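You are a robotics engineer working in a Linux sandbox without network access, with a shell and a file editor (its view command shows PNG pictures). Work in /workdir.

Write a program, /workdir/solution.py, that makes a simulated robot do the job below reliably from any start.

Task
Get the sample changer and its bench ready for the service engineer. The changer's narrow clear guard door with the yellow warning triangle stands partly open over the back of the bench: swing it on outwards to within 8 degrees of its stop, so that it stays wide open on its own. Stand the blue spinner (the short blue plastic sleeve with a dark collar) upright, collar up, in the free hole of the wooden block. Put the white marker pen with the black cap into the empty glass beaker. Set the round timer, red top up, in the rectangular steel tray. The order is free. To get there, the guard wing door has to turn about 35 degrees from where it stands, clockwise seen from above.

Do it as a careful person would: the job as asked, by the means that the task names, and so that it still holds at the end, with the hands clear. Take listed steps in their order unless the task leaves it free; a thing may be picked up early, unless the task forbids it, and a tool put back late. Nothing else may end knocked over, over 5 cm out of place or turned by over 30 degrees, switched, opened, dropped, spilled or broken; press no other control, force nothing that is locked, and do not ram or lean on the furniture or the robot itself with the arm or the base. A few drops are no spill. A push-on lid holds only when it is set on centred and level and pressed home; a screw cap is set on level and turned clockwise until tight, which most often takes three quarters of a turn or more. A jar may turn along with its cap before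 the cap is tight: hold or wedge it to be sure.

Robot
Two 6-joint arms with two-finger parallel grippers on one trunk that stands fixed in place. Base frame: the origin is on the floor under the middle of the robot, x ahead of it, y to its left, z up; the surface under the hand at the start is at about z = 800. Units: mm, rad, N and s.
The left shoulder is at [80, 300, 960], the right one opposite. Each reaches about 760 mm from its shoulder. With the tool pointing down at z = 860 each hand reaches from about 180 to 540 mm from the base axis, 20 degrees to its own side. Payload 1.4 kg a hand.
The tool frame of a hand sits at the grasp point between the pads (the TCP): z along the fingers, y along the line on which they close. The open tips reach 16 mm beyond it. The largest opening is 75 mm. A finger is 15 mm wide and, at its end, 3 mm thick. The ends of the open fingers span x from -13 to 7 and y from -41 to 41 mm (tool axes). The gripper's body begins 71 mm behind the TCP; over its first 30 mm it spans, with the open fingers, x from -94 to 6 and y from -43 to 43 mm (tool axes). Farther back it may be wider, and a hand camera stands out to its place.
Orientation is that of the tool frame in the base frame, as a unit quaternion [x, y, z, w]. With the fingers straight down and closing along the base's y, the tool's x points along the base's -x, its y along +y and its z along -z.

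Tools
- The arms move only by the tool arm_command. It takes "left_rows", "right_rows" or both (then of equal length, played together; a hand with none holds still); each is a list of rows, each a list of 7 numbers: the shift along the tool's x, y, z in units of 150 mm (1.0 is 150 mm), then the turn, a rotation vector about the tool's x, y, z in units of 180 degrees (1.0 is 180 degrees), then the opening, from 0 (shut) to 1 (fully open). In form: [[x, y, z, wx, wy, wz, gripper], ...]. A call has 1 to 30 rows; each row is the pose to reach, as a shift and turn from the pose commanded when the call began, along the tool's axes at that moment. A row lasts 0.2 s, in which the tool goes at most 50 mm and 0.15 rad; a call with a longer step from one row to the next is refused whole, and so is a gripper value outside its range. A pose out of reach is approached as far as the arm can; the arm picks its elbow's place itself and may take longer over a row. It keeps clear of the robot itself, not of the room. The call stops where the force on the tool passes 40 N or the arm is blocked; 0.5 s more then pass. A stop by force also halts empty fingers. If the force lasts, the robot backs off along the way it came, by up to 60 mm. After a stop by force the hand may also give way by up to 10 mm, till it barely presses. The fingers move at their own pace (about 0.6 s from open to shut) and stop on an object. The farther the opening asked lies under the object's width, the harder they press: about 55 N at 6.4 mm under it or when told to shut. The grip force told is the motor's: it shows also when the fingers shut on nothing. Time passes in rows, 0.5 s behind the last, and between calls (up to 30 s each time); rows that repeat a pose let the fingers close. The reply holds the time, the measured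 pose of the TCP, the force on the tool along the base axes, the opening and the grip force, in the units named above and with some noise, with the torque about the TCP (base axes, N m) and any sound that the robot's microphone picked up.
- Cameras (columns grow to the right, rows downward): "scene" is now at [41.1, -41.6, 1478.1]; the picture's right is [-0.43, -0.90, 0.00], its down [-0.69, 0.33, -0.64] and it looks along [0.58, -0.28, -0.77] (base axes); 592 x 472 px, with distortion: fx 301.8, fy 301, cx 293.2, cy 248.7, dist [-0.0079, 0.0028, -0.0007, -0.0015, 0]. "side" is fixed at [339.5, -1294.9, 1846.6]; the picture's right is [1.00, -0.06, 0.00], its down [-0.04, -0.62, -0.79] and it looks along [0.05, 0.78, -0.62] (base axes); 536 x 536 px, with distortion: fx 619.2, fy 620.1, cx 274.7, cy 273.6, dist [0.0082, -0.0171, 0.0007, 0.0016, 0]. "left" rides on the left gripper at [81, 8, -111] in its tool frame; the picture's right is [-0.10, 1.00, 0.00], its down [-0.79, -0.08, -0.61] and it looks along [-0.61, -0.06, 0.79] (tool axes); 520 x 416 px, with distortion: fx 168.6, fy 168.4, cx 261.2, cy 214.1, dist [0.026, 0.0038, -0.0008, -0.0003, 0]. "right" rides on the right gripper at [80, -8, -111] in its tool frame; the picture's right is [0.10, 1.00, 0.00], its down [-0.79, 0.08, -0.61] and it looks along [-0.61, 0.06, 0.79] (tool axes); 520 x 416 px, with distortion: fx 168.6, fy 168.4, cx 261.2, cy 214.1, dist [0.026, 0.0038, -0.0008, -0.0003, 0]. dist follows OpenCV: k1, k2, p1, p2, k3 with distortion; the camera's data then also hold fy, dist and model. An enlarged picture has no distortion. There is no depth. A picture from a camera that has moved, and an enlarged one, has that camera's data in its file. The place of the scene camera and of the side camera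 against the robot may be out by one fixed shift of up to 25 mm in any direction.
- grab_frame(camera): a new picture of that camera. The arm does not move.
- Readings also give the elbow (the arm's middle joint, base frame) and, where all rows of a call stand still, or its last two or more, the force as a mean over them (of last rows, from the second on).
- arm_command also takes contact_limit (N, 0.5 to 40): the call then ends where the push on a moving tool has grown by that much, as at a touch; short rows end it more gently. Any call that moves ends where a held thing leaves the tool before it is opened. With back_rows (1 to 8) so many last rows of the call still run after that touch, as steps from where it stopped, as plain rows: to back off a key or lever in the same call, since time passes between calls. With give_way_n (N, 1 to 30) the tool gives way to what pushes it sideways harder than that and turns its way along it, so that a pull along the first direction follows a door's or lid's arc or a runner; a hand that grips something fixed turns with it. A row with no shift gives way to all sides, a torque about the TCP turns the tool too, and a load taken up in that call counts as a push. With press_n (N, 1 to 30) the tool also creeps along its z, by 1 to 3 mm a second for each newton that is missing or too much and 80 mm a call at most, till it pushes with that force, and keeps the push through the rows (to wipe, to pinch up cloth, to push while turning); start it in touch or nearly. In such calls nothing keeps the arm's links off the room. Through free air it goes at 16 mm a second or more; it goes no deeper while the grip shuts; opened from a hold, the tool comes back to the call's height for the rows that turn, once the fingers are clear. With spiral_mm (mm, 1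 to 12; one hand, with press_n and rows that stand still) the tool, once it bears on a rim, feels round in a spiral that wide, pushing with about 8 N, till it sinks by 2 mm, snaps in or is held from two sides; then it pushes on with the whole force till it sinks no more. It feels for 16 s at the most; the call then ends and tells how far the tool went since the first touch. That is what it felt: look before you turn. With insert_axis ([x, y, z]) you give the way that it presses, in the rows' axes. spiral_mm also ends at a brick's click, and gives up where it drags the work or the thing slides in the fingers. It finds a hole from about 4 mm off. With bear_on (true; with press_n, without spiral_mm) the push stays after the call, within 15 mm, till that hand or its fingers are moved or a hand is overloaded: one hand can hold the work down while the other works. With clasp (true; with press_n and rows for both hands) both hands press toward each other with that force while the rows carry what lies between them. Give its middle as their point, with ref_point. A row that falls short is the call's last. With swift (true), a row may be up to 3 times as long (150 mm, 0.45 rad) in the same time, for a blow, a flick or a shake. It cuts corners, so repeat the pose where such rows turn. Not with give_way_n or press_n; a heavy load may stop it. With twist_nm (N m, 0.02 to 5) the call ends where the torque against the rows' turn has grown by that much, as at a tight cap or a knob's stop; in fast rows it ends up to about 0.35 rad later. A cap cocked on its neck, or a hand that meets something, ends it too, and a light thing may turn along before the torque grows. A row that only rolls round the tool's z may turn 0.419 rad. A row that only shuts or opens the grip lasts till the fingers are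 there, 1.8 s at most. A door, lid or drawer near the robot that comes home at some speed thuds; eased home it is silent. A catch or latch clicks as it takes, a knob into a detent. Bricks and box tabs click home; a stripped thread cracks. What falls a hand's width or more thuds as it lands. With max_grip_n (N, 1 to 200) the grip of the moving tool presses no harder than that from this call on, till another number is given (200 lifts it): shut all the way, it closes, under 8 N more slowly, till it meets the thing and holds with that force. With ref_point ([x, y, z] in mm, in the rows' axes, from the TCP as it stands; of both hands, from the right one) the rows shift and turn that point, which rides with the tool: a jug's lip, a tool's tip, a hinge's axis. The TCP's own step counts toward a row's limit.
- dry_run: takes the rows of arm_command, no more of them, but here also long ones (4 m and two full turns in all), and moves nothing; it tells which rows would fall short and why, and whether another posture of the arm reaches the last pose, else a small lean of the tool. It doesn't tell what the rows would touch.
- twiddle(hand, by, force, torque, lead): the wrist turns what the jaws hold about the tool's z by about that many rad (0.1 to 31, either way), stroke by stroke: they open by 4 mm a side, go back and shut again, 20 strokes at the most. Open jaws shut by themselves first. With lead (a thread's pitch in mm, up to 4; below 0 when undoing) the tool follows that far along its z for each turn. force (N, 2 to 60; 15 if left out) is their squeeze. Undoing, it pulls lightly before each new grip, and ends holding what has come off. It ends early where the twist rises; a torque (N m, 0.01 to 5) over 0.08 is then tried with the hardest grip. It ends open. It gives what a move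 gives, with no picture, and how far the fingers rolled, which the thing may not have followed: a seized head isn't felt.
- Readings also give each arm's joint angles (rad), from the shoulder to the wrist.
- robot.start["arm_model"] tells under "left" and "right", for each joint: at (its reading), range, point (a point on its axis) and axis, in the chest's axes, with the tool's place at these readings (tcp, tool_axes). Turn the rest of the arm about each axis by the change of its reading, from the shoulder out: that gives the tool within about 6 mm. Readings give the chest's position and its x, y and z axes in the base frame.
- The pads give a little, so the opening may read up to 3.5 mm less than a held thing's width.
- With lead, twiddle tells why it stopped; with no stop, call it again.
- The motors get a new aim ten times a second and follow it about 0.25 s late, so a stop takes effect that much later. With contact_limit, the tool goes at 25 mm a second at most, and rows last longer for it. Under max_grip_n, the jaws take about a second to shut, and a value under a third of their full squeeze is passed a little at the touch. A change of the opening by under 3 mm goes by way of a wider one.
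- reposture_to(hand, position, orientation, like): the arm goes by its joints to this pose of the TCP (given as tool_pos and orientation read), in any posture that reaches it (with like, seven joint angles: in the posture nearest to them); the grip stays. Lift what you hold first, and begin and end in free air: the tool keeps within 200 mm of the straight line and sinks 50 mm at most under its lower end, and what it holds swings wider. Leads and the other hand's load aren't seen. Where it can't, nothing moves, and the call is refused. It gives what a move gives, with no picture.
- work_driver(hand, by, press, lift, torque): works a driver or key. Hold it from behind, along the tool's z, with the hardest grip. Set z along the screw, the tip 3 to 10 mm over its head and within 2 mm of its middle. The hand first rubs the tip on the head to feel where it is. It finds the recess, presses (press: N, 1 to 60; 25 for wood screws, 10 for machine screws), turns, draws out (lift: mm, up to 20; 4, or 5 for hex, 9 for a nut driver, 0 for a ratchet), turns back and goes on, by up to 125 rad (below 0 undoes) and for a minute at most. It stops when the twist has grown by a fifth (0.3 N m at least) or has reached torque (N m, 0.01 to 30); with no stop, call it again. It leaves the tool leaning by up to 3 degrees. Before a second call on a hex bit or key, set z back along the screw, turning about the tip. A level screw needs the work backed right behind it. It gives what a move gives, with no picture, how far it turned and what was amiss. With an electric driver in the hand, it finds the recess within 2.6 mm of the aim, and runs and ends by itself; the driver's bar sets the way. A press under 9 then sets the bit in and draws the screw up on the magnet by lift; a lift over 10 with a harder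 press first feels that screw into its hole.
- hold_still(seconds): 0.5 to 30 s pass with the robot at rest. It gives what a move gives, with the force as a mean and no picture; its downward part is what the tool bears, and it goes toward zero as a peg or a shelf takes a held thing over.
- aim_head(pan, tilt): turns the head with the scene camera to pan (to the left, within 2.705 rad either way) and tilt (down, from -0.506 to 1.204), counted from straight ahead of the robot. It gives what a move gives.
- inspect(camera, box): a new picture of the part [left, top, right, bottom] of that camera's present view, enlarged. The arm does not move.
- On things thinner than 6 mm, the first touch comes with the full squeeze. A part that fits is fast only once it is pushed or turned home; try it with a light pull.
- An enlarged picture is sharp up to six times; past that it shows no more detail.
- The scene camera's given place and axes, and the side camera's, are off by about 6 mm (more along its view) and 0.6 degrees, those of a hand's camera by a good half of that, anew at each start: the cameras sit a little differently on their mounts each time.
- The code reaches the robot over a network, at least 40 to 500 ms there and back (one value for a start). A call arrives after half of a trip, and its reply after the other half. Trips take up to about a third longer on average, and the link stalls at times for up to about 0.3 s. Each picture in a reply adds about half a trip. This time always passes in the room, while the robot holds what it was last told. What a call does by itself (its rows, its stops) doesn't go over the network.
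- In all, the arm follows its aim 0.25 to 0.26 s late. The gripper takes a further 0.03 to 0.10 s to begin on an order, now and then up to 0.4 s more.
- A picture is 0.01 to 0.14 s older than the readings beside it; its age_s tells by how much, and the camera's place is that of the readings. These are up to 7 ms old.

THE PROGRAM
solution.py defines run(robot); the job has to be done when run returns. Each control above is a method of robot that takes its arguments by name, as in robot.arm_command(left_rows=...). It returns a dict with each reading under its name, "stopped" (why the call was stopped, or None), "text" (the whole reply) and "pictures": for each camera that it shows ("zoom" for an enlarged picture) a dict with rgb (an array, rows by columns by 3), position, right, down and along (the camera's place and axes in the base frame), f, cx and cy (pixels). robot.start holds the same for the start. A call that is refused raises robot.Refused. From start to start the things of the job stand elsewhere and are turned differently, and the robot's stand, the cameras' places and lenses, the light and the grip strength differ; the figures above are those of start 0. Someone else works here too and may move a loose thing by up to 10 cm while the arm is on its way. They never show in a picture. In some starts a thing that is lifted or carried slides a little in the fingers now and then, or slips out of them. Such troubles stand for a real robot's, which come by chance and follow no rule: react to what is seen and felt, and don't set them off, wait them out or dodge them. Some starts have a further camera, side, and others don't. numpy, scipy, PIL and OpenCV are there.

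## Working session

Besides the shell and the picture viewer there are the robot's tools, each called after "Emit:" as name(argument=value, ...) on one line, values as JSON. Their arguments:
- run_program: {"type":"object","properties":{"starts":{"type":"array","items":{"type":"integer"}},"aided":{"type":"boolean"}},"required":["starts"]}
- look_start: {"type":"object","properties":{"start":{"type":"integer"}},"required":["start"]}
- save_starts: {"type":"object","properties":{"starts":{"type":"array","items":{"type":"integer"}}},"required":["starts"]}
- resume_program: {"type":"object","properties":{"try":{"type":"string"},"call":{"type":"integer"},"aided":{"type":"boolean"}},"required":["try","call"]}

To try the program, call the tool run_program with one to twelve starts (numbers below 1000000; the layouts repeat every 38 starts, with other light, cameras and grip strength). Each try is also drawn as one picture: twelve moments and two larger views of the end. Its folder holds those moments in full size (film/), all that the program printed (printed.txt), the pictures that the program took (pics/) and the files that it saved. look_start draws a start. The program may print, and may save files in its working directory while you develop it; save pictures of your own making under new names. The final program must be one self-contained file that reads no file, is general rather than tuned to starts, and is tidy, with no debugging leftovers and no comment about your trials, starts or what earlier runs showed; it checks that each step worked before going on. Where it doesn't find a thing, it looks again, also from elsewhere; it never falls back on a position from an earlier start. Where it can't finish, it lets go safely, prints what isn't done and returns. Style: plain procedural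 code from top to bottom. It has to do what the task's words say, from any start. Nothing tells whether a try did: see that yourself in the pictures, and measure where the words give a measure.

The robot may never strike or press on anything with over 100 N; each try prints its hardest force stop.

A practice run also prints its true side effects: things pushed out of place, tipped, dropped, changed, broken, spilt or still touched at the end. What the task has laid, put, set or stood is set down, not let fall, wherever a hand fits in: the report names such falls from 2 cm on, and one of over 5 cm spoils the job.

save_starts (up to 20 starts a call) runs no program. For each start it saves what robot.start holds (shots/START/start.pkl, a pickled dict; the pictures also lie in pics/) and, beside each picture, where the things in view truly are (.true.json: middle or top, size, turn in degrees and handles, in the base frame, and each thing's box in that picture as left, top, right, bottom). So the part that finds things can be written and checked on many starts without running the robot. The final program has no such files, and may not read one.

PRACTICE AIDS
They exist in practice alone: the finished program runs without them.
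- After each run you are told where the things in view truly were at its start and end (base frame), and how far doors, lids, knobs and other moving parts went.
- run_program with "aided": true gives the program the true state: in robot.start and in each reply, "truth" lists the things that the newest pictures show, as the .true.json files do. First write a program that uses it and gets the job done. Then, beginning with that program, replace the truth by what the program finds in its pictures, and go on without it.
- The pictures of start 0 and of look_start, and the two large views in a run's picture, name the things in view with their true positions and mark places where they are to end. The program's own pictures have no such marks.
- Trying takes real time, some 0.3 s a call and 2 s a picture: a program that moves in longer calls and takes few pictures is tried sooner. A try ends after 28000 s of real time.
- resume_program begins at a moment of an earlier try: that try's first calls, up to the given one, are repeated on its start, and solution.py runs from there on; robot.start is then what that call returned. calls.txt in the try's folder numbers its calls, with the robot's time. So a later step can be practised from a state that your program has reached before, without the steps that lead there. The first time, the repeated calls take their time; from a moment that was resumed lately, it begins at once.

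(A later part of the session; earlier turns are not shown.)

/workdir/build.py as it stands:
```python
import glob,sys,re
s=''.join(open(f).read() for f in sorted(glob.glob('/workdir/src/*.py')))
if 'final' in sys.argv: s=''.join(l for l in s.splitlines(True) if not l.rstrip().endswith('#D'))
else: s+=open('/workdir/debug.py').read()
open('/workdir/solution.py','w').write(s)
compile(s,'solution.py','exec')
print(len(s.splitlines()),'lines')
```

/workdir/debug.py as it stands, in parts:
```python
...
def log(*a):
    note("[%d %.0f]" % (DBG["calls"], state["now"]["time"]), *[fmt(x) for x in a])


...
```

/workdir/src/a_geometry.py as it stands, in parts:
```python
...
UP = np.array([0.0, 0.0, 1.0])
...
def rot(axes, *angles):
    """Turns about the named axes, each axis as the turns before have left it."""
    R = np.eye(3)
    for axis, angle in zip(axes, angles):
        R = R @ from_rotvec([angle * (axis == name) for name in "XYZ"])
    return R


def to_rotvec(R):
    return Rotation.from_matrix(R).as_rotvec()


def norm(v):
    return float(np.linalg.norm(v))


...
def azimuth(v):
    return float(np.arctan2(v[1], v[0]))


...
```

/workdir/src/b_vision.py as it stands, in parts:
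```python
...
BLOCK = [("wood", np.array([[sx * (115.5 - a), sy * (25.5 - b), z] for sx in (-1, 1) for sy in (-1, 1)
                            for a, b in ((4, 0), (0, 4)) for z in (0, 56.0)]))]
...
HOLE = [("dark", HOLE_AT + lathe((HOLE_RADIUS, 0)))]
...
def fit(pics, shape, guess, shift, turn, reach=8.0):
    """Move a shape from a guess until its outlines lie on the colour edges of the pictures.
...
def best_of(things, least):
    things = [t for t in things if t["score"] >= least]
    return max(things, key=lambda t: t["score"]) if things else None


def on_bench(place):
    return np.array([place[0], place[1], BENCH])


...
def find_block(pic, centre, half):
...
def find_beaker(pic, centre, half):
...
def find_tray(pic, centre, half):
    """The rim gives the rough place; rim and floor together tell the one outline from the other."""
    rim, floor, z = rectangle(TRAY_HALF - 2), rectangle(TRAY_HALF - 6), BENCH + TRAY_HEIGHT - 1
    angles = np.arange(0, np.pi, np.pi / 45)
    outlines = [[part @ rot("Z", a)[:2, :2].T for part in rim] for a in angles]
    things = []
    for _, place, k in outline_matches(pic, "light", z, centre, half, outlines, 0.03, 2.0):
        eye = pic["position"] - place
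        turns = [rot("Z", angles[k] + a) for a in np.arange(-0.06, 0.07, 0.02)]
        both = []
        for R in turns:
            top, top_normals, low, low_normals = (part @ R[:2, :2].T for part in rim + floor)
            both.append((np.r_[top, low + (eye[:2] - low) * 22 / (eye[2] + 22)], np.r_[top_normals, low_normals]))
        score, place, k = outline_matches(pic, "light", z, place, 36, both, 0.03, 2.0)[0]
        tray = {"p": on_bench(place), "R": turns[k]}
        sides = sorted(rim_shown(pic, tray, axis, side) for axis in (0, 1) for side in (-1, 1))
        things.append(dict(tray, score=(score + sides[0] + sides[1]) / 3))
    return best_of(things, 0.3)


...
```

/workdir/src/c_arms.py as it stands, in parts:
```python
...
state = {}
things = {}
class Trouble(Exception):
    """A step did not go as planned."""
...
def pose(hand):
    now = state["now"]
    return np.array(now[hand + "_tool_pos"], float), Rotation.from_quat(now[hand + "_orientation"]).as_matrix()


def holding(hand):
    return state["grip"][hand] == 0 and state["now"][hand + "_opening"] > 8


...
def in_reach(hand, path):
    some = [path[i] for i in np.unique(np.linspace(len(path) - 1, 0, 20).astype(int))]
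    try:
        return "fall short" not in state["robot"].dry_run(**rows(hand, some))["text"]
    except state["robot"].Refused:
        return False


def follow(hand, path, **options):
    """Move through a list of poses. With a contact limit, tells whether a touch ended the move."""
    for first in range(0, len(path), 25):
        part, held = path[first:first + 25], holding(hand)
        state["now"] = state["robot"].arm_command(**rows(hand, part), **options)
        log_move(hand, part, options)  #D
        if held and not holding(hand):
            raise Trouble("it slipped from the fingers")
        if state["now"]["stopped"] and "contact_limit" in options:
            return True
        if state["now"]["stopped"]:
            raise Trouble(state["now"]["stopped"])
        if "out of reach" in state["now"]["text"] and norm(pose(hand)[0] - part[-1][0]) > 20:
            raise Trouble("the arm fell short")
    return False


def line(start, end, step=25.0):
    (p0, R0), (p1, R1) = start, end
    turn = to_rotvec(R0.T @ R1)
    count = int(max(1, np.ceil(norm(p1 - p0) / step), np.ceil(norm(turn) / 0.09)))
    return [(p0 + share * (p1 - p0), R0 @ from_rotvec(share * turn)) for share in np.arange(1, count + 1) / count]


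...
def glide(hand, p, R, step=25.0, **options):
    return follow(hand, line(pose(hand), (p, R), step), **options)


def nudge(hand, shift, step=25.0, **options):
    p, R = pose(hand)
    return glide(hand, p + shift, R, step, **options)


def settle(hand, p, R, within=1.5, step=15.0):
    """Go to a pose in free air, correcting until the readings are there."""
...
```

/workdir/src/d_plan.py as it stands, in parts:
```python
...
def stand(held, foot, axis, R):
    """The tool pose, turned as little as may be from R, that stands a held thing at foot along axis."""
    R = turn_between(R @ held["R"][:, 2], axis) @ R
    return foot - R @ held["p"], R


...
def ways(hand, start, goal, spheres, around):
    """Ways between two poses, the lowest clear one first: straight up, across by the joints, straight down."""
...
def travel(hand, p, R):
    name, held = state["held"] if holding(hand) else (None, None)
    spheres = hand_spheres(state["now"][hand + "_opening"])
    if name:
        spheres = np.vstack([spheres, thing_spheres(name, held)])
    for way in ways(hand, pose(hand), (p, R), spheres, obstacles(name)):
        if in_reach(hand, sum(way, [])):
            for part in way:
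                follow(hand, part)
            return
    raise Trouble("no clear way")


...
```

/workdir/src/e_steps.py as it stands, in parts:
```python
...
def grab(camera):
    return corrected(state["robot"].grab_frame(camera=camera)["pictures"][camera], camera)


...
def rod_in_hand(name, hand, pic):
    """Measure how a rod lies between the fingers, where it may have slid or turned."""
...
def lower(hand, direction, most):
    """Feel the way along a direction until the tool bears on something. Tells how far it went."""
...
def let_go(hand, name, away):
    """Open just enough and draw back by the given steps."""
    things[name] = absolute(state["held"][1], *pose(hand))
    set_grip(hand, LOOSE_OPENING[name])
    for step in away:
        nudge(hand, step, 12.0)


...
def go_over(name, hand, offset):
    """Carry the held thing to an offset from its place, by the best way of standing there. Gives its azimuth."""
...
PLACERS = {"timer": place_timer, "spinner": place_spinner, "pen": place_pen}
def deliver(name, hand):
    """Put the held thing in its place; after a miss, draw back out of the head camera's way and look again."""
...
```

```bash
cd /workdir; cat src/e_steps.py
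```

```text
# ---------------------------------------------------------------- looking

FINDERS = {"block": find_block, "timer": find_timer, "tray": find_tray, "spinner": find_spinner,
           "pen": find_pen, "beaker": find_beaker}
MIDDLE = {"block": 28, "timer": 40, "tray": 12, "spinner": 37, "pen": 67, "beaker": 70}
VIEW_RADIUS = {"block": 190, "timer": 120, "tray": 200, "spinner": 110, "pen": 135, "beaker": 135}
HEAD_AIM = (-0.15, 0.92)


def middle_of(name, thing):
    return point(thing, [0, 0, MIDDLE[name]])


def corrected(pic, camera):
    """A picture with what has been learnt about its camera's true place."""
    shift = state["shift"][camera] if camera == "scene" else pose(camera)[1] @ state["shift"][camera]
    log_pic(pic, camera, shift)  #D
    return dict(pic, position=np.array(pic["position"], float) + shift, camera=camera)


def grab(camera):
    return corrected(state["robot"].grab_frame(camera=camera)["pictures"][camera], camera)


def zoom(camera, place, radius):
    """An enlarged picture of what lies within a radius of a place."""
    view = state["view"][camera]
    if camera != "scene":
        p, R = pose(camera)
        place = R.T @ (place - p)
    place = place - state["shift"][camera]
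    size = np.array(view["rgb"].shape[1::-1], float)
    half = size * np.clip(radius * view["f"] / max((place - view["position"]) @ view["along"], 30) / size[0], 1 / 12, 0.49)
    centre = np.clip(project(view, place), half + 1, size - half - 1)
    box = [float(v) for v in (*(centre - half), *(centre + half))]
    return corrected(state["robot"].inspect(camera=camera, box=box)["pictures"]["zoom"], camera)


def calibrate_hand_camera(hand):
    """The open fingers in the picture show how the camera sits on its mount."""
    view = state["view"][hand] = reframed(state["now"]["pictures"][hand], *pose(hand))
    fingers = fit([view], FINGERS, {"p": np.zeros(3), "R": np.eye(3)}, 5, 0, reach=7)
    state["shift"][hand] = -fingers["p"] * (fingers["score"] > 0.3 and state["now"][hand + "_opening"] > OPEN - 2)
    log("mount", hand, fingers["p"], fingers["score"])  #D


def aim_head(pan, tilt):
    state["now"] = state["robot"].aim_head(pan=pan, tilt=tilt)
    state["view"]["scene"] = state["robot"].grab_frame(camera="scene")["pictures"]["scene"]
    return corrected(state["view"]["scene"], "scene")


def recentre(shift):
    """Move the head camera's assumed place, and with it all that it has seen."""
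    state["shift"]["scene"] = state["shift"]["scene"] + shift
    for name, thing in things.items():
        things[name] = dict(thing, p=thing["p"] + shift)


def look_near(name, place, half=70):
    thing = FINDERS[name](zoom("scene", place, VIEW_RADIUS[name] + half - 70), place, half + MIDDLE[name] + 60 * (name == "block"))
    if thing and name == "block":
        thing["drop"] = thing["p"][2] - BENCH
        thing["p"] = on_bench(thing["p"])
    return thing


def find_row():
    """The block marks the back of the work space, and standing on the bench it shows the camera's true height."""
    for pan, tilt in (HEAD_AIM, (0.15, 0.85), (-0.45, 0.85)):
        rough = find_block(aim_head(pan, tilt), [520, 0], [250, 500])
        block = rough and look_near("block", middle_of("block", rough))
        if block:
            state["shift"]["scene"] = -block["drop"] * UP
            things["block"] = things["row"] = block
            log("row", block)  #D
            return True
    return False


def search(names):
    """Look over the whole work space in enlarged tiles, then closely at what seems to be each thing."""
    tiles = [on_bench(things["row"]["p"] + [-180, y, 0]) for y in (190, -130, -450)]
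    tiles = [(zoom("scene", centre, 300), centre) for centre in tiles]
    for name in names:
        rough = [FINDERS[name](pic, centre, [300 if name == "block" else 190, 220]) for pic, centre in tiles]
        for guess in sorted(filter(None, rough), key=lambda thing: -thing["score"]):
            thing = look_near(name, middle_of(name, guess), 40)
            if thing:
                things[name] = thing
                break


def survey(*names):
    """Find things with the head camera: where they last were, else anywhere, else with the head turned aside."""
    for name in names:
        thing = name in things and look_near(name, middle_of(name, things.pop(name)))
        if thing:
            things[name] = thing
    for aside in (0.0, 0.35, -0.35):
        missing = [name for name in names if name not in things]
        if missing:
            if aside:
                aim_head(HEAD_AIM[0] + aside, HEAD_AIM[1] + 0.1)
            search(missing)
            if aside:
                aim_head(*HEAD_AIM)
    log_things(names)  #D


def glance(name):
    """Look whether a thing has been moved while an arm is out; if the arm hides it, it is taken to be where it was."""
    thing = look_near(name, middle_of(name, things[name]), 150)
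    moved = bool(thing) and norm(middle_of(name, thing) - middle_of(name, things[name])) > 12
    log("glance", name, thing and thing["p"] - things[name]["p"], thing and thing["score"])  #D
    if moved:
        things[name] = thing
    return moved


def rod_in_hand(name, hand, pic):
    """Measure how a rod lies between the fingers, where it may have slid or turned."""
    held, view = state["held"][1], reframed(pic, *pose(hand))
    pinch = point(held, [0, 0, GRIP_AT[name][0]])
    guesses = [dict(held, p=pinch + rot("Y", a) @ (held["p"] - pinch), R=rot("Y", a) @ held["R"]) for a in (0, -0.2, 0.2)]
    rods = [fit([view], SHAPES[name], guess, (8, 1.5, 8), (0.03, 0.2, 0.03)) for guess in guesses]
    rods[0]["score"] += 0.05
    rod = best_of(rods, 0.4)
    log("in hand", name, [(r["p"], np.degrees(np.arcsin(r["R"][:, 2])), r["score"]) for r in rods])  #D
    if rod:
        state["held"] = (name, rod)
    return state["held"][1]


# ---------------------------------------------------------------- moving things

SHAPES = {"timer": TIMER, "spinner": SPINNER, "pen": PEN}
HOMES = {"timer": "tray", "spinner": "block", "pen": "beaker"}
WIDTHS = {"timer": (54, 67), "spinner": (12, 29), "pen": (11, 24)}


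def draw_in(hand):
    """Leave the start pose: up first, as the fingers may stand in or beside something."""
    p, R = pose(hand)
    for out in (0, 25, 50, 75):
        via = p + out * heading(azimuth(p - shoulder(hand)))
        way = [line((p, R), (via, R))] * (out > 0) + [line((via, R), (via + 105 * UP, R))]
        if in_reach(hand, sum(way, [])):
            for part in way:
                follow(hand, part)
            break
    q = joints(hand, *pose(hand))[0]
    follow(hand, swing(hand, q, [q[0], *DRAWN_IN]))
    follow(hand, swing(hand, [q[0], *DRAWN_IN], parked(hand)))


def park(hand):
    if norm(joints(hand, *pose(hand))[0] - parked(hand)) > 0.3:
        travel(hand, *chain(hand, parked(hand)))


def lower(hand, direction, most):
    """Feel the way along a direction until the tool bears on something. Tells how far it went."""
    start, R = pose(hand)
    state["now"] = state["robot"].arm_command(**rows(hand, [(start, R)] * int(most / 3.2 + 4)), press_n=3,
                                              insert_axis=[float(v) for v in R.T @ direction])
    log_move(hand, [(start + most * direction, R)], "press", True)  #D
    return float((pose(hand)[0] - start) @ direction)


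def pick(name, hand, turn, tilt):
    """Come over a thing, line up on it by the hand camera, grip it and lift it."""
    set_grip(hand, OPEN)
    travel(hand, *hover(hand, *grasp_pose(name, things[name], turn, tilt)))
    place = middle_of(name, things[name])
    seen = FINDERS[name](zoom(hand, place, 130), place, 60 + MIDDLE[name])
    if not seen:
        raise Trouble("it is not where it was seen")
    grip_point = [0, 0, GRIP_AT[name][0]]
    shift = (point(seen, grip_point) - point(things[name], grip_point)) * [1, 1, 0]
    log("far", name, seen, "shift", shift)  #D
    if norm(shift) > 16 and not state["cameras agree"]:
        park(hand)
        survey(name)
        shift = (point(seen, grip_point) - point(things.get(name, seen), grip_point)) * [1, 1, 0]
        recentre(shift * (norm(shift) < 50))
        state["cameras agree"] = True
        return False
    if norm(shift) > 30:
        raise Trouble("it has been moved")
    recentre(shift)
    state["cameras agree"] = True
    state["grip"][hand] = GRIP_OPENING[name]
    for height in (70, 62) if name == "timer" else (40, 32):
        p, R = grasp_pose(name, seen, turn, tilt)
        settle(hand, p + height * UP, R, 2.5)
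        again = fit([zoom(hand, middle_of(name, seen), 60 if name != "pen" else 100)], SHAPES[name], seen, 8, (0.03, 0.03, 0.1))
        log("near", name, again, grasp_pose(name, again, turn, tilt)[0] - p)  #D
        if again["score"] < 0.4:
            raise Trouble("it is not where it was seen")
        seen = again
    p, R = grasp_pose(name, seen, turn, tilt)
    settle(hand, p, R, 2.5, 10.0)
    log_grasp(name, hand)  #D
    held = relative(seen, *pose(hand))
    pinch = point(held, grip_point)
    R = turn_between(held["R"][:, 2], unit(held["R"][:, 2] * [1, 0, 1]))
    state["held"] = (name, dict(held, p=pinch * [1, 0, 1] + R @ (held["p"] - pinch), R=R @ held["R"]))
    state["taken from"] = pose(hand)
    set_grip(hand, 0.0)
    if not WIDTHS[name][0] < state["now"][hand + "_opening"] < WIDTHS[name][1]:
        state["grip"][hand] = OPEN
        raise Trouble("the grip missed")
    nudge(hand, 35 * UP, 12.0)
    things.pop(name)
    return True


def let_go(hand, name, away):
    """Open just enough and draw back by the given steps."""
    things[name] = absolute(state["held"][1], *pose(hand))
    set_grip(hand, LOOSE_OPENING[name])
    for step in away:
        nudge(hand, step, 12.0)


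def lay_down(hand, name, p, R):
    travel(hand, p + 30 * UP, R)
    settle(hand, p + 16 * UP, R, 4)
    lower(hand, -UP, 30)
    let_go(hand, name, [50 * UP])


def go_over(name, hand, offset):
    """Carry the held thing to an offset from its place, by the best way of standing there. Gives its azimuth."""
    for score, toward in placings(name, hand, state["held"][1])[:6]:
        p, R = final_pose(name, state["held"][1], toward)
        log("placing", score, np.degrees(wrap(toward - np.pi)))  #D
        if score > 0 and in_reach(hand, line(pose(hand), (p + offset(toward), R))[-1:]):
            travel(hand, p + offset(toward), R)
            return toward
    raise Trouble("there is no room at its place")


def place_timer(hand):
    toward = go_over("timer", hand, lambda _: 55 * UP)
    log_extra(hand)  #D
    if glance("tray"):
        return False
    p, R = final_pose("timer", state["held"][1], toward)
    settle(hand, p + 42 * UP, R, 3)
    glide(hand, p + 22 * UP, R, 8.0, contact_limit=20)
    lower(hand, -UP, 40)
    if pose(hand)[0][2] > p[2] + 22:
        nudge(hand, 40 * UP)
        return False
    let_go(hand, "timer", [70 * UP])
    return True


def place_spinner(hand):
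    """Line the sleeve up over the hole, both seen in one picture, then slide it home."""
    go_over("spinner", hand, lambda _: (HOLE_DEPTH + 42) * UP)
    wide = grab(hand)
    guesses = [dict(things["block"], p=things["block"]["p"] + [x, y, 0]) for x, y in ((0, 0), (15, 0), (-15, 0), (0, 15), (0, -15))]
    block = best_of([fit([wide], BLOCK + HOLE, guess, 20, 0.07, reach=16) for guess in guesses], 0.35)
    log("block", block and (block["p"] - things["block"]["p"], block["R"][:, 2] * 57.3, block["score"]))  #D
    if not block:
        return False
    hole = {"p": point(block, HOLE_AT), "R": block["R"]}
    for step in range(7):
        rod = absolute(state["held"][1], *pose(hand))
        pic = zoom(hand, (hole["p"] + point(rod, [0, 0, 50])) / 2, 70)
        rod = absolute(rod_in_hand("spinner", hand, pic), *pose(hand))
        hole = fit([pic], [("dark", lathe((HOLE_RADIUS, 0)))], hole, 5, 0, reach=5)
        gap = relative(rod, hole["p"], hole["R"])
        log("hole", hole["p"], hole["score"], "gap", gap["p"], gap["R"][:2, 2] * 57.3)  #D
        log_insert(hand)  #D
        if hole["score"] < 0.4:
            return False
        if norm(gap["p"][:2]) < 0.9 + 0.1 * step and gap["p"][2] < 16 and norm(gap["R"][:2, 2]) < 0.035:
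            break
        glide(hand, *stand(state["held"][1], point(hole, [0, 0, 11 if step else 18]), hole["R"][:, 2], pose(hand)[1]), 10.0)
    else:
        return False
    depth = lower(hand, -UP, HOLE_DEPTH + 25) - gap["p"][2]
    log("depth", depth)  #D
    if depth < HOLE_DEPTH - 16:
        nudge(hand, (depth + 35) * UP, 8.0)
        return False
    back = -pose(hand)[1][:, 2]
    let_go(hand, "spinner", [30 * unit(back + UP), 30 * UP])
    return True


def place_pen(hand):
    """Line the pen's foot up over the rim, both seen by the hand camera, then stand it on the bottom."""
    toward = go_over("pen", hand, lambda toward: 120 * UP + 45 * heading(toward))
    place = things["beaker"]["p"] + BEAKER_HEIGHT * UP
    pic = zoom(hand, place + 30 * UP, 120)
    held, beaker = rod_in_hand("pen", hand, pic), find_beaker(pic, place, 45)
    log("beaker", beaker and (beaker["p"] - things["beaker"]["p"], beaker["score"]))  #D
    if not beaker:
        return False
    axis = rot("ZY", toward, PEN_LEAN)[:, 2]
    rim = point(beaker, [0, 0, BEAKER_HEIGHT]) + 8 * heading(toward)
    p, R = stand(held, rim, axis, pose(hand)[1])
    settle(hand, p + 15 * axis, R, 2.5)
    glide(hand, p - 62 * axis, R, 8.0, contact_limit=20)
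    lower(hand, -axis, 45)
    depth = (p - pose(hand)[0]) @ axis
    log("depth", depth)  #D
    if depth < BEAKER_HEIGHT - 28:
        glide(hand, p + 25 * axis, R, 10.0)
        return False
    let_go(hand, "pen", [40 * unit(UP - R[:, 2])])
    return True


PLACERS = {"timer": place_timer, "spinner": place_spinner, "pen": place_pen}


def deliver(name, hand):
    """Put the held thing in its place; after a miss, draw back out of the head camera's way and look again."""
    home = HOMES[name]
    glance(home)
    for _ in range(3):
        if home in things and PLACERS[name](hand):
            return
        p, R = state["taken from"]
        travel(hand, p + 35 * UP, R)
        survey(home)
    raise Trouble("it did not go into its place")


def in_place(name):
    """Look with the head camera, the arms being out of the way, whether a thing is in its place."""
    home = HOMES[name]
    survey(home)
    if home not in things:
        return False
    if name == "timer":
        survey(name)
        return name in things and (np.abs(relative(things[name], things[home]["p"], things[home]["R"])["p"][:2]) < TRAY_HALF - 30).all()
    if name == "spinner":
        done = spinner_in_block(zoom("scene", point(things[home], HOLE_AT), 100), things[home])
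    else:
        done = pen_in_beaker(zoom("scene", middle_of(home, things[home]), 135), things[home])
    if done:
        things["filled " + home] = things[home]
        things.pop(name, None)
    else:
        things.pop("filled " + home, None)
        survey(name)
    return done


def recover(name, hand):
    """After trouble, lay down what is still held where it was taken from, and rise clear."""
    try:
        if holding(hand):
            lay_down(hand, name, *state["taken from"])
        else:
            state["grip"][hand] = max(state["now"][hand + "_opening"], GRIP_OPENING[name])
            nudge(hand, 45 * UP, 12.0)
    except (Trouble, state["robot"].Refused) as trouble:
        print(f"{name}: {trouble}")


def put_away(name):
    for attempt in range(8):
        if attempt and in_place(name):
            return True
        options = plans(name) if name in things and HOMES[name] in things else []
        if not options:
            continue
        _, hand, turn, tilt, spot = options[0]
        log("plan", name, options[0][:4], spot and spot["p"])  #D
        try:
            if pick(name, hand, turn, tilt):
                if spot:
                    p, R = grasp_pose(name, spot, turn, tilt)
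                    lay_down(hand, name, p, R)
                else:
                    deliver(name, hand)
        except (Trouble, state["robot"].Refused) as trouble:
            print(f"{name}: {trouble}")
            recover(name, hand)
        park(hand)
    return in_place(name)


# ---------------------------------------------------------------- the door

DOOR_TURN = np.radians(35)


def door_pose(door, turned, toward, clear=0.0, back=0.0):
    """The tool level and rolled, the flat side of its shut fingers behind the door's free edge."""
    corner = door["p"] + rot("Z", -turned) @ door["R"] @ DOOR_CORNER
    left = heading(toward + np.pi / 2)
    return corner + (22 - back) * heading(toward) - (7 + clear) * left, np.c_[left, UP, heading(toward)]


def push_door(door, rest):
    """Reach in behind the door and lead it round its hinge until it meets its stop."""
    hand = "right"

    def margin(toward):
        return min(joints(hand, *door_pose(door, turned, toward, clear))[1] for turned, clear in ((0, 35), (0, 0), (rest, 0)))

    toward = max(np.radians(np.arange(24, 0, -3)), key=lambda toward: min(margin(toward), 0.15))
    log("door", np.degrees(toward), margin(toward))  #D
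    set_grip(hand, 1.0)
    travel(hand, *door_pose(door, 0, toward, 35, 90))
    settle(hand, *door_pose(door, 0, toward, 35, 90), 4)
    glide(hand, *door_pose(door, 0, toward, 35), 10.0)
    glide(hand, *door_pose(door, 0, toward), 6.0)
    follow(hand, [door_pose(door, turned, toward) for turned in np.arange(0, rest - 0.15, 0.025)])
    follow(hand, [door_pose(door, turned, toward) for turned in np.arange(max(rest - 0.15, 0), rest + 0.14, 0.015)], contact_limit=12)
    R = pose(hand)[1]
    nudge(hand, -25 * R[:, 0], 8.0)
    nudge(hand, -100 * R[:, 2])
    park(hand)


def open_door():
    place = things["row"]["p"] + [220, -50, 150]
    door = find_door(zoom("scene", place, 280), place, 200)
    log("door", door)  #D
    if not door:
        return False
    first, turned = door, 0.0
    for _ in range(3):
        push_door(door, DOOR_TURN - turned)
        door = door_about(zoom("scene", point(door, DOOR_SIGN), 240), np.zeros(3), first["p"], 3.0)
        turned = wrap(azimuth(first["R"][:, 0]) - azimuth(door["R"][:, 0]))
        log("door", door, np.degrees(turned))  #D
        if turned > DOOR_TURN - np.radians(4.5):
            return True
    return False


# ---------------------------------------------------------------- the job

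def run(robot):
    things.clear()
    state.clear()
    state.update({"robot": robot, "now": robot.start, "grip": dict.fromkeys(SIDE, OPEN), "view": {},
                  "shift": {"scene": np.zeros(3)}, "cameras agree": False})
    log_start(robot)  #D
    for hand in SIDE:
        calibrate_hand_camera(hand)
    for hand in SIDE:
        draw_in(hand)
    if not find_row():
        print("Not done: the bench's things were not found.")
        return
    survey("timer", "tray", "spinner", "pen", "beaker")
    left = [name for name in HOMES if not put_away(name)]
    if not open_door():
        left.append("door")
    print("Not done: " + ", ".join(left) if left else "All done.")
```

View /workdir/start0/pics/000_scene.png

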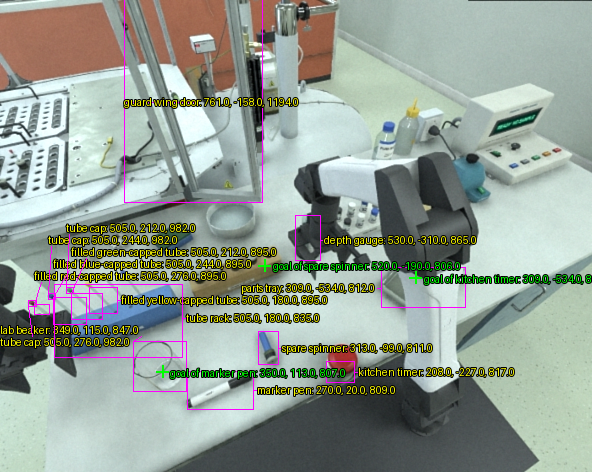

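```bash
cd /workdir; ls runs; cat runs/009_*/printed.txt | head -120
```

```text
003_start2
004_start2
005_start2
006_start0
006_start13
006_start28
006_start32
006_start36
006_start7
007_start28
008_start4
009_start4
010_start15
010_start18
010_start20
010_start25
010_start31
010_start34
010_start4
010_start9
[0 0] mount left [ 2.6  0.8 -2.3] 0.60
[0 0] mount right [-0.4  1.4  4.2] 0.63
    #2 mv l n5 to [301.6 245.8 990.2] err [-0.3  0.7 -4.3] rot 0.9 F [ 0.6  1.1 -2.7] open 74.9  
        ["left joints allow a turn about the tool's z of: [2.443, -1.92]"]
    #3 mv l n7 to [ 314.9  251.4 1084.1] err [-1.8  0.8  3.6] rot 0.5 F [ 1.1 -0.5 -0.8] open 74.9  
        ["left joints allow a turn about the tool's z of: [2.094, -2.094]"]
    #4 mv l n21 to [  26.6  557.4 1084.1] err [ 4.5  4.  -1.6] rot 0.9 F [ 1.3  0.  -1.8] open 74.9  
        ["left joints allow a turn about the tool's z of: [2.094, -2.094]"]
    #6 mv r n5 to [ 397.3 -303.3  989.5] err [-0.3 -0.1 -2.8] rot 0.5 F [-5.6  0.  -3.8] open 74.9  
        ["right joints allow a turn about the tool's z of: [2.094, -2.094]"]
    #7 mv r n6 to [ 319.5 -301.7 1084.1] err [0.6 0.1 1.7] rot 0.4 F [ 2.1 -0.2  4.6] open 74.9  
        ["right joints allow a turn about the tool's z of: [2.094, -2.094]"]
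    #8 mv r n19 to [  26.6 -557.4 1084.1] err [ 1.5  1.2 -0.6] rot 0.4 F [ 2.   0.2 -0.4] open 74.9  
        ["right joints allow a turn about the tool's z of: [2.094, -2.094]"]
[11 19] row {p [517.7 154.3 800. ] x [  0.1 -57.3   0. ] z [ 0.   0.  57.3] s 0.87}
[26 31] seen timer {p [372.6  36.6 800. ] x [57.3 -0.8  0. ] z [-0.  -0.  57.3] s 0.88} err [-1.4  4.6]
[26 31] seen tray {p [ 349.7 -255.7  800. ] x [15.5 55.2  0. ] z [ 0.   0.  57.3] s 0.71} err [-2.3  1.3]
[26 31] seen spinner {p [348.1 154.5 808. ] x [ -5.1   0.1 -57.1] z [-57.1   1.1   5.2] s 0.78} err [-1.8  4.2]
[26 31] seen pen {p [268.6 342.5 809. ] x [ -0.    0.  -57.3] z [ -0.  -57.3  -0. ] s 0.61} err [-1.4  5.5]
[26 31] seen beaker {p [358.9 245.4 800. ] x [56.9 -7.   0. ] z [-0.  -0.  57.3] s 0.70} err [-1.1  5.4]
[26 31] plan timer (1.09 right 3.14 -0.30) None
    #27 mv r n4 to [  27.7 -556.2 1083.8] err [-0.1  0.   0. ] rot 0.0 F [ 0.2  0.7 -0.8] open 74.9  
        ["right joints allow a turn about the tool's z of: [2.094, -2.094]"]
[27 33] way room 28 lift 0 0
    #29 mv r n25 to [ 451.1 -346.9 1003.5] err [-3.6 -3.9 -0. ] rot 0.4 F [ 1.8 -0.5  1.1] open 74.9  
        ["right joints allow a turn about the tool's z of: [1.571, -2.618]"]
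    #30 mv r n15 to [372.6  36.6 912. ] err [ 0.4 -1.8  0.5] rot 0.3 F [-5.  -5.8 -2.1] open 74.9  
        ["right joints allow a turn about the tool's z of: [1.222, -2.967]"]
[31 43] far timer {p [369.7  36.  805.9] x [57.2  3.  -0.4] z [ 0.4  0.1 57.3] s 1.00} shift [-2.4 -0.5  0. ]
    #32 mv r n1 to [370.1  36.1 897.9] err [ 2.2  0.8 -1. ] rot 0.3 F [-1.2 -3.1 -0.4] open 74.9  
        ["right joints allow a turn about the tool's z of: [1.222, -2.967]"]
    #33 mv r n1 to [370.1  36.1 897.9] err [ 0.4 -0.1 -0.8] rot 0.3 F [1.4 2.4 1.1] open 74.9  
        ["right joints allow a turn about the tool's z of: [1.222, -2.967]"]
[34 46] near timer {p [368.9  36.9 807. ] x [57.1  4.2 -0.6] z [ 0.6  0.1 57.3] s 1.00} [-0.7  0.8  1.1]
    #35 mv r n1 to [369.5  36.9 891. ] err [0.1 0.6 1.5] rot 0.3 F [5.  4.6 2.2] open 74.9  
        ["right joints allow a turn about the tool's z of: [1.222, -2.967]"]
[36 47] near timer {p [369.   36.9 806.9] x [57.1  4.6 -0.6] z [ 0.6 -0.  57.3] s 1.00} [ 0.1 -0.  -0.1]
    #37 mv r n7 to [369.6  36.9 828.9] err [1.7 1.6 4.7] rot 0.8 F [2.4 4.1 1.8] open 74.9  
        ["right joints allow a turn about the tool's z of: [1.222, -2.967]"]
    #38 mv r n1 to [369.6  36.9 828.9] err [-0.7 -0.2 -1.9] rot 0.2 F [-2.5 -3.4 -0.1] open 74.9  
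        ["right joints allow a turn about the tool's z of: [1.222, -2.967]"]
[38 51] grasp timer [368.9  36.7 827. ] truth (374.00 32.00 817.00)
    #39 mv r n4 to [368.9  36.7 827. ] err [ 0.8  0.5 -0.1] rot 0.2 F [-2.5 -4.4  0.7] open 60.9  
        ["right joints allow a turn about the tool's z of: [1.222, -2.967]"]
    #40 mv r n3 to [369.7  37.2 861.9] err [ -6.3  -7.1 -21.6] rot 3.1 F [ 0.4  0.2 -4.7] open 60.9  
        ["right joints allow a turn about the tool's z of: [1.222, -2.967]"]
[41 54] glance tray None None
[41 54] placing 1.18 -15.00
[42 54] way room 28 lift 25 0
    #44 mv r n1 to [363.4  30.1 865.3] err [1.3 0.9 2.9] rot 0.6 F [ 2.9  3.3 -3.4] open 60.9  
        ["right joints allow a turn about the tool's z of: [1.222, -2.967]"]
    #45 mv r n11 to [ 346.9 -256.1  877.1] err [-0.6  4.6  2.4] rot 0.8 F [ 5.9  2.9 -1.6] open 60.9  
        ["right joints allow a turn about the tool's z of: [1.571, -2.618]"]
[47 60] glance tray [-14.   6.   0.] 0.46
[47 60] way room 28 lift 0 0
    #49 mv r n12 to [368.9  36.7 862. ] err [ 2.9 -2.6  3.3] rot 0.9 F [-4.8 -7.1 -2.5] open 60.9  
        ["right joints allow a turn about the tool's z of: [1.222, -2.967]"]
[54 64] seen tray {p [237.2 -14.2 800. ] x [-0.3 57.3  0. ] z [ 0.   0.  57.3] s 0.39} err [-114.8  242.8]
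[54 64] placing 1.18 0.00
[55 64] way room 28 lift 0 25
    #57 mv r n6 to [236.9 -14.2 902.1] err [-1.2  1.4 -2.5] rot 0.9 F [ 3.5  5.  -0.2] open 60.9  
        ["right joints allow a turn about the tool's z of: [0.873, -3.316]"]
    #58 mv r n1 to [236.9 -14.2 877.1] err [0.7 1.8 5.4] rot 1.0 F [2.3 4.5 0.1] open 60.9  
        ["right joints allow a turn about the tool's z of: [0.873, -3.316]"]
[60 72] glance tray [-122.   -6.    0.] 0.33
[60 72] way room 28 lift 0 0
    #62 mv r n5 to [368.9  36.7 862. ] err [-0.2  0.3 -0.9] rot 0.7 F [-1.2 -0.4 -1.9] open 60.9  
        ["right joints allow a turn about the tool's z of: [1.222, -2.967]"]
[63 75] seen tray {p [119.2  81.8 800. ] x [-0.9 57.3  0. ] z [ 0.   0.  57.3] s 0.31} err [-232.8  338.8]
[63 75] placing 1.15 7.50
    dry: right hand would fall short: row 1 (row 1: the arm would meet the robot's body; short by 49.0 mm and 0.017 rad; another posture of the arm reaches the last pose)
[64 75] placing 1.15 0.00
    dry: right hand would fall short: row 1 (row 1: the arm would meet the robot's body; short by 45.0 mm and 0.0 rad; another posture of the arm reaches the last pose)
[65 75] placing 1.14 15.00
    dry: right hand would fall short: row 1 (row 1: the arm would meet the robot's body; short by 52.0 mm and 0.07 rad; another posture of the arm reaches the last pose)
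[66 75] placing 1.13 -7.50
    dry: right hand would fall short: row 1 (row 1: the arm would meet the robot's body; short by 49.0 mm and 0.017 rad; another posture of the arm reaches the last pose)
[67 75] placing 1.12 172.50
    dry: right hand would fall short: row 1 (row 1: the arm would meet the robot's body; short by 69.0 mm and 0.82 rad; another posture of the arm reaches the last pose)
[68 75] placing 1.10 -180.00
    dry: right hand would fall short: row 1 (row 1: joint 6 at its end (1 is at the shoulder); short by 172.0 mm and 2.112 rad; another posture of the arm reaches the last pose)
timer: there is no room at its place
[69 75] way room 28 lift 0 0
    #71 mv r n1 to [368.9  36.7 857. ] err [ 0.6 -0.6  2.6] rot 0.3 F [-2.  -3.2 -1.8] open 60.9  
        ["right joints allow a turn about the tool's z of: [1.222, -2.967]"]
    #72 mv r n2 to [368.9  36.7 843. ] err [-0.5 -0.9  0.2] rot 0.3 F [-4.1 -4.5 -0.9] open 60.9  
        ["right joints allow a turn about the tool's z of: [1.222, -2.967]"]
    #73 mv r n1 to [368.4  35.8 813.2] err [ 1.3  0.9 13.6] rot 0.3 F [-1.8 -0.7  5.9] open 60.9 press 
        ["right joints allow a turn about the tool's z of: [1.222, -2.967]"]
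    #74 mv r n4 to [369.7  36.7 826.8] err [1.8 2.6 0.1] rot 0.8 F [0.1 1.  2.6] open 74.9  
        ["right joints allow a turn about the tool's z of: [1.222, -2.967]"]
    #75 mv r n5 to [371.5  39.3 876.9] err [ -2.6  -3.4 -17.3] rot 1.8 F [ 0.4  0.2 -2. ] open 74.9  
        ["right joints allow a turn about the tool's z of: [1.222, -2.967]"]
[75 87] way room 27 lift 50 0
    #77 mv r n2 to [368.9  35.9 909.6] err [-0.4  1.   0.6] rot 0.0 F [ 0.3  1.4 -2.1] open 74.9  
        ["right joints allow a turn about the tool's z of: [1.222, -2.967]"]
    #78 mv r n25 to [ 297.6 -539.9 1048.6] err [ 0.4 -1.5 -1.3] rot 1.1 F [ 3.1 -1.8  1.7] open 74.9  
        ["right joints allow a turn about the tool's z of: [1.745, -2.443]"]
    #79 mv r n14 to [  26.6 -557.4 1084.1] err [-1.7 -4.  -1.2] rot 0.5 F [ 1.1 -3.1  4.3] open 74.9  
        ["right joints allow a turn about the tool's z of: [2.269, -2.094]"]
[80 98] seen tray {p [113.2 183.8 800. ] x [ 5.4 57.   0. ] z [ 0.   0.  57.3] s 0.34} err [-238.8  440.8]
[81 98] seen timer {p [368.6  36.7 800. ] x [57.3 -0.2  0. ] z [-0.  -0.  57.3] s 0.90} err [-3.4  3.7]
[81 98] plan timer (0.90 left 0.52 0.00) None
    #82 mv l n4 to [  30.6  559.7 1081.4] err [0. 0. 0.] rot 0.0 F [-0.5  1.3  0.5] open 74.9  
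        ["left joints allow a turn about the tool's z of: [2.094, -2.094]"]
[82 101] way room 28 lift 0 25
    dry: left hand would fall short: row 15, 16, 17, 18, 19, 20 (row 15: joint 4 at its end (1 is at the shoulder); short by 21.0 mm and 3.229 rad; another posture of the arm reaches the last pose)
[83 101] way room 27 lift 0 50
    dry: left hand would fall short: row 15, 16, 17, 18, 19, 20 (row 15: joint 4 at its end (1 is at the shoulder); short by 34.0 mm and 3.368 rad; another posture of the arm reaches the last pose)
[84 101] way room 26 lift 25 50
    dry: left hand would fall short: row 15, 16, 17, 18, 19, 20 (row 15: joint 4 at its end (1 is at the shoulder); short by 35.0 mm and 3.421 rad; another posture of the arm reaches the last pose)
[85 101] way room 26 lift 0 80
    dry: left hand would fall short: row 14, 15, 16, 17, 18, 19, 20 (row 14: joint 4 at its end (1 is at the shoulder); short by 36.0 mm and 3.63 rad; another posture of the arm reaches the last pose)
[86 101] way room 26 lift 50 50
    dry: left hand would fall short: row 15, 16, 17, 18, 19, 20 (row 15: joint 4 at its end (1 is at the shoulder); short by 24.0 mm and 3.578 rad; another posture of the arm reaches the last pose)
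[87 101] way room 26 lift 25 80
    dry: left hand would fall short: row 15, 16, 17, 18, 19, 20 (row 15: joint 4 at its end (1 is at the shoulder); short by 37.0 mm and 3.665 rad; another posture of the arm reaches the last pose)
[88 101] way room 26 lift 25 25
    dry: left hand would fall short: row 15, 16, 17, 18, 19, 20 (row 15: joint 4 at its end (1 is at the shoulder); short by 33.0 mm and 3.194 rad; another posture of the arm reaches the last pose)
[89 101] way room 25 lift 50 80
```

```bash
cd /workdir; python3 - <<'E'
import re
def sub(f,a,b,n=1):
    s=open(f).read(); assert s.count(a)>=1,(f,a); open(f,'w').write(s.replace(a,b) if n==0 else s.replace(a,b,n))
sub('src/b_vision.py','''    return best_of(things, 0.3)
''','''    return best_of(things, 0.55 if pic["camera"] == "scene" else 0.45)
''')
sub('src/c_arms.py','''    for first in range(0, len(path), 25):
        part, held = path[first:first + 25], holding(hand)
''','''    for first in range(0, len(path), 25):
        part, held = line(pose(hand), path[first], 40.0, 0.14) + path[first + 1:first + 25], holding(hand)
''')
sub('src/c_arms.py','''def line(start, end, step=25.0):''','''def line(start, end, step=25.0, turn_step=0.09):''')
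sub('src/c_arms.py','''np.ceil(norm(turn) / 0.09)''','''np.ceil(norm(turn) / turn_step)''')
sub('src/c_arms.py','''def nudge(hand, shift, step=25.0, **options):
    p, R = pose(hand)
    return glide(hand, p + shift, R, step, **options)


''','')
sub('src/c_arms.py','''    for _ in range(3):
        glide(hand, p, R, step)
        at, axes = pose(hand)
        if norm(at - p) < within and norm(to_rotvec(axes.T @ R)) < 0.02:
            break
''','''    for _ in range(6):
        glide(hand, p, R, step)
        at, axes = pose(hand)
        if norm((at - p) * [1, 1, 0.6]) < within and norm(to_rotvec(axes.T @ R)) < 0.01 * (1 + within):
            break


def nudge(hand, shift, step=15.0):
    p, R = pose(hand)
    settle(hand, p + shift, R, 6.0, step)
''')
sub('src/d_plan.py','''        if in_reach(hand, sum(way, [])):
            for part in way:
                follow(hand, part)
            return
''','''        if in_reach(hand, up + across + down):
            if up:
                settle(hand, *up[-1], 6.0, 25.0)
            follow(hand, across)
            follow(hand, down)
            return
''')
sub('src/d_plan.py','''    for way in ways(hand''','''    for up, across, down in ways(hand''')
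s=open('src/e_steps.py').read()
a=s.index('def glance'); b=s.index('def rod_in_hand')
s=s[:a]+s[b:]
a=s.index('def place_timer'); b=s.index('def place_spinner')
s=s[:a]+'''def confirm(home, seen):
    """Whether the hand camera found a thing's place where it was expected. If it has been moved, note where to."""
    log("confirm", home, seen and (seen["p"] - things[home]["p"], seen["R"][:, 2] * 57.3, seen["score"]))  #D
    if not seen:
        raise Trouble(f"the {home} is not where it was seen")
    moved = norm((seen["p"] - things[home]["p"])[:2]) > 28
    if moved:
        things[home] = {"p": on_bench(seen["p"]), "R": rot("Z", azimuth(seen["R"][:, 0]))}
    return not moved


def place_timer(hand):
    toward = go_over("timer", hand, lambda _: 55 * UP)
    tray = find_tray(grab(hand), things["tray"]["p"], 120)
    if not confirm("tray", tray):
        return False
    p, R = stand(state["held"][1], tray["p"] + 2 * UP, UP, pose(hand)[1])
    settle(hand, p + 42 * UP, R, 3)
    glide(hand, p + 22 * UP, R, 8.0, contact_limit=20)
    lower(hand, -UP, 40)
    if pose(hand)[0][2] > p[2] + 22:
        nudge(hand, 40 * UP)
        return False
    let_go(hand, "timer", [70 * UP])
    return True


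'''+s[b:]
s=s.replace('''    log("block", block and (block["p"] - things["block"]["p"], block["R"][:, 2] * 57.3, block["score"]))  #D
    if not block:
        return False
''','''    if not confirm("block", block or find_block(wide, things["block"]["p"], 260)):
        return False
''').replace('''    block = best_of([fit([wide], BLOCK + HOLE, guess, 20, 0.07, reach=16) for guess in guesses], 0.35)
    if not confirm("block", block or find_block(wide, things["block"]["p"], 260)):
''','''    block = best_of([fit([wide], BLOCK + HOLE, guess, 20, 0.07, reach=16) for guess in guesses], 0.35)
    block = block or find_block(wide, things["block"]["p"], 260)
    if not confirm("block", block):
''')
s=s.replace('''    held, beaker = rod_in_hand("pen", hand, pic), find_beaker(pic, place, 45)
    log("beaker", beaker and (beaker["p"] - things["beaker"]["p"], beaker["score"]))  #D
    if not beaker:
        return False
''','''    held = rod_in_hand("pen", hand, pic)
    beaker = find_beaker(pic, place, 45) or find_beaker(grab(hand), place, 130)
    if not confirm("beaker", beaker):
        return False
''')
a=s.index('def deliver'); b=s.index('def in_place')
s=s[:a]+'''def deliver(name, hand):
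    for _ in range(3):
        if PLACERS[name](hand):
            return
    raise Trouble("it did not go into its place")


'''+s[b:]
s=s.replace("nudge(hand, 35 * UP, 12.0)","nudge(hand, 35 * UP)").replace("nudge(hand, step, 12.0)","nudge(hand, step)").replace("nudge(hand, 45 * UP, 12.0)","nudge(hand, 45 * UP)")
open('src/e_steps.py','w').write(s)
E
cat > L <<'E'
#!/bin/bash
# L RUN START [pattern] : compact log
f=$(ls -d /workdir/runs/$(printf %03d $1)_start$2)/log.txt
if [ -z "$3" ]; then grep -v "^    #" $f | grep -v "way room" | cut -c1-210; else sed -n "$3p" $f | cut -c1-210; fi
E
chmod +x L; python3 build.py
```

```text
1322 lines
```

Emit:
run_program(starts=[4], aided=true)

```text
start 4: the program ran to its end; ended at 249 s after 303 calls; force stops 0; side effects: none; picture: runs/011_start4/film.png
truly, at the start (base frame, mm): guard wing door middle [761.0, 92.0, 1194.0], turned to 65.0 degrees (shut 0.0, open 100.0); spare spinner middle [313.0, 151.0, 811.0], turned -90.0 degrees; free spinner block hole top [520.0, 60.0, 806.0], turned -90.0 degrees; marker pen middle [270.0, 270.0, 809.0], turned -90.0 degrees; lab beaker middle [360.0, 240.0, 847.0], turned 45.0 degrees; kitchen timer middle [374.0, 32.0, 817.0], turned -16.0 degrees; parts tray middle [352.0, -257.0, 812.0], turned 74.0 degrees; vial cap middle [535.0, -278.0, 861.0], turned -90.0 degrees; sample vial middle [535.0, -278.0, 834.0], turned -90.0 degrees; vial cap middle [535.0, -232.0, 861.0], turned -90.0 degrees; sample vial middle [535.0, -232.0, 834.0], turned -90.0 degrees; vial cap middle [535.0, -186.0, 861.0], turned -90.0 degrees; vial rack middle [560.0, -255.0, 812.0], turned -90.0 degrees; sample vial middle [535.0, -186.0, 834.0], turned -90.0 degrees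; vial cap middle [585.0, -278.0, 861.0], turned -90.0 degrees; sample vial middle [585.0, -278.0, 834.0], turned -90.0 degrees
truly, at the end (base frame, mm): guard wing door middle [709.0, 143.0, 1194.0], turned to 100.0 degrees (shut 0.0, open 100.0); spare spinner middle [313.0, 151.0, 811.0], turned -90.0 degrees; free spinner block hole top [520.0, 60.0, 806.0], turned -90.0 degrees; marker pen middle [270.0, 270.0, 809.0], turned -90.0 degrees; lab beaker middle [360.0, 240.0, 847.0], turned 45.0 degrees; kitchen timer middle [340.0, -254.0, 821.0], turned -28.0 degrees; parts tray middle [352.0, -257.0, 812.0], turned 74.0 degrees
truly, parts that move: guard wing door turns from 0 (shut) to 100 (open) degrees: 65 at the start, 65 to 100 on the way, 100 at the end; dial turns from 0 (shut) to 355 (open) degrees: 0 at the start, 0 to 0.1 on the way, 0.1 at the end; rubber mixer cup slides from 0 (shut) to 4 (open) mm: -0 at the start, -0 to -0 on the way, -0 at the end; mixer switch turns from -12 (shut) to 12 (open) degrees: -12 at the start, -12 to -12 on the way, -12 at the end; lock key slides from 0 (shut) to 3 (open) mm: -0 at the start, -0 to -0 on the way, -0 at the end; console power switch turns from -12 (shut) to 12 (open) degrees: 12 at the start, 12 to 12 on the way, 12 at the end; tune key slides from 0 (shut) to 3 (open) mm: -0 at the start, -0 to -0 on the way, -0 at the end
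spinner: no clear way
spinner: no clear way
spinner: no clear way
spinner: no clear way
spinner: no clear way
spinner: no clear way
spinner: no clear way
spinner: no clear way
pen: no clear way
pen: no clear way
pen: no clear way
pen: no clear way
pen: no clear way
pen: no clear way
pen: no clear way
pen: no clear way
Not done: spinner, pen
```

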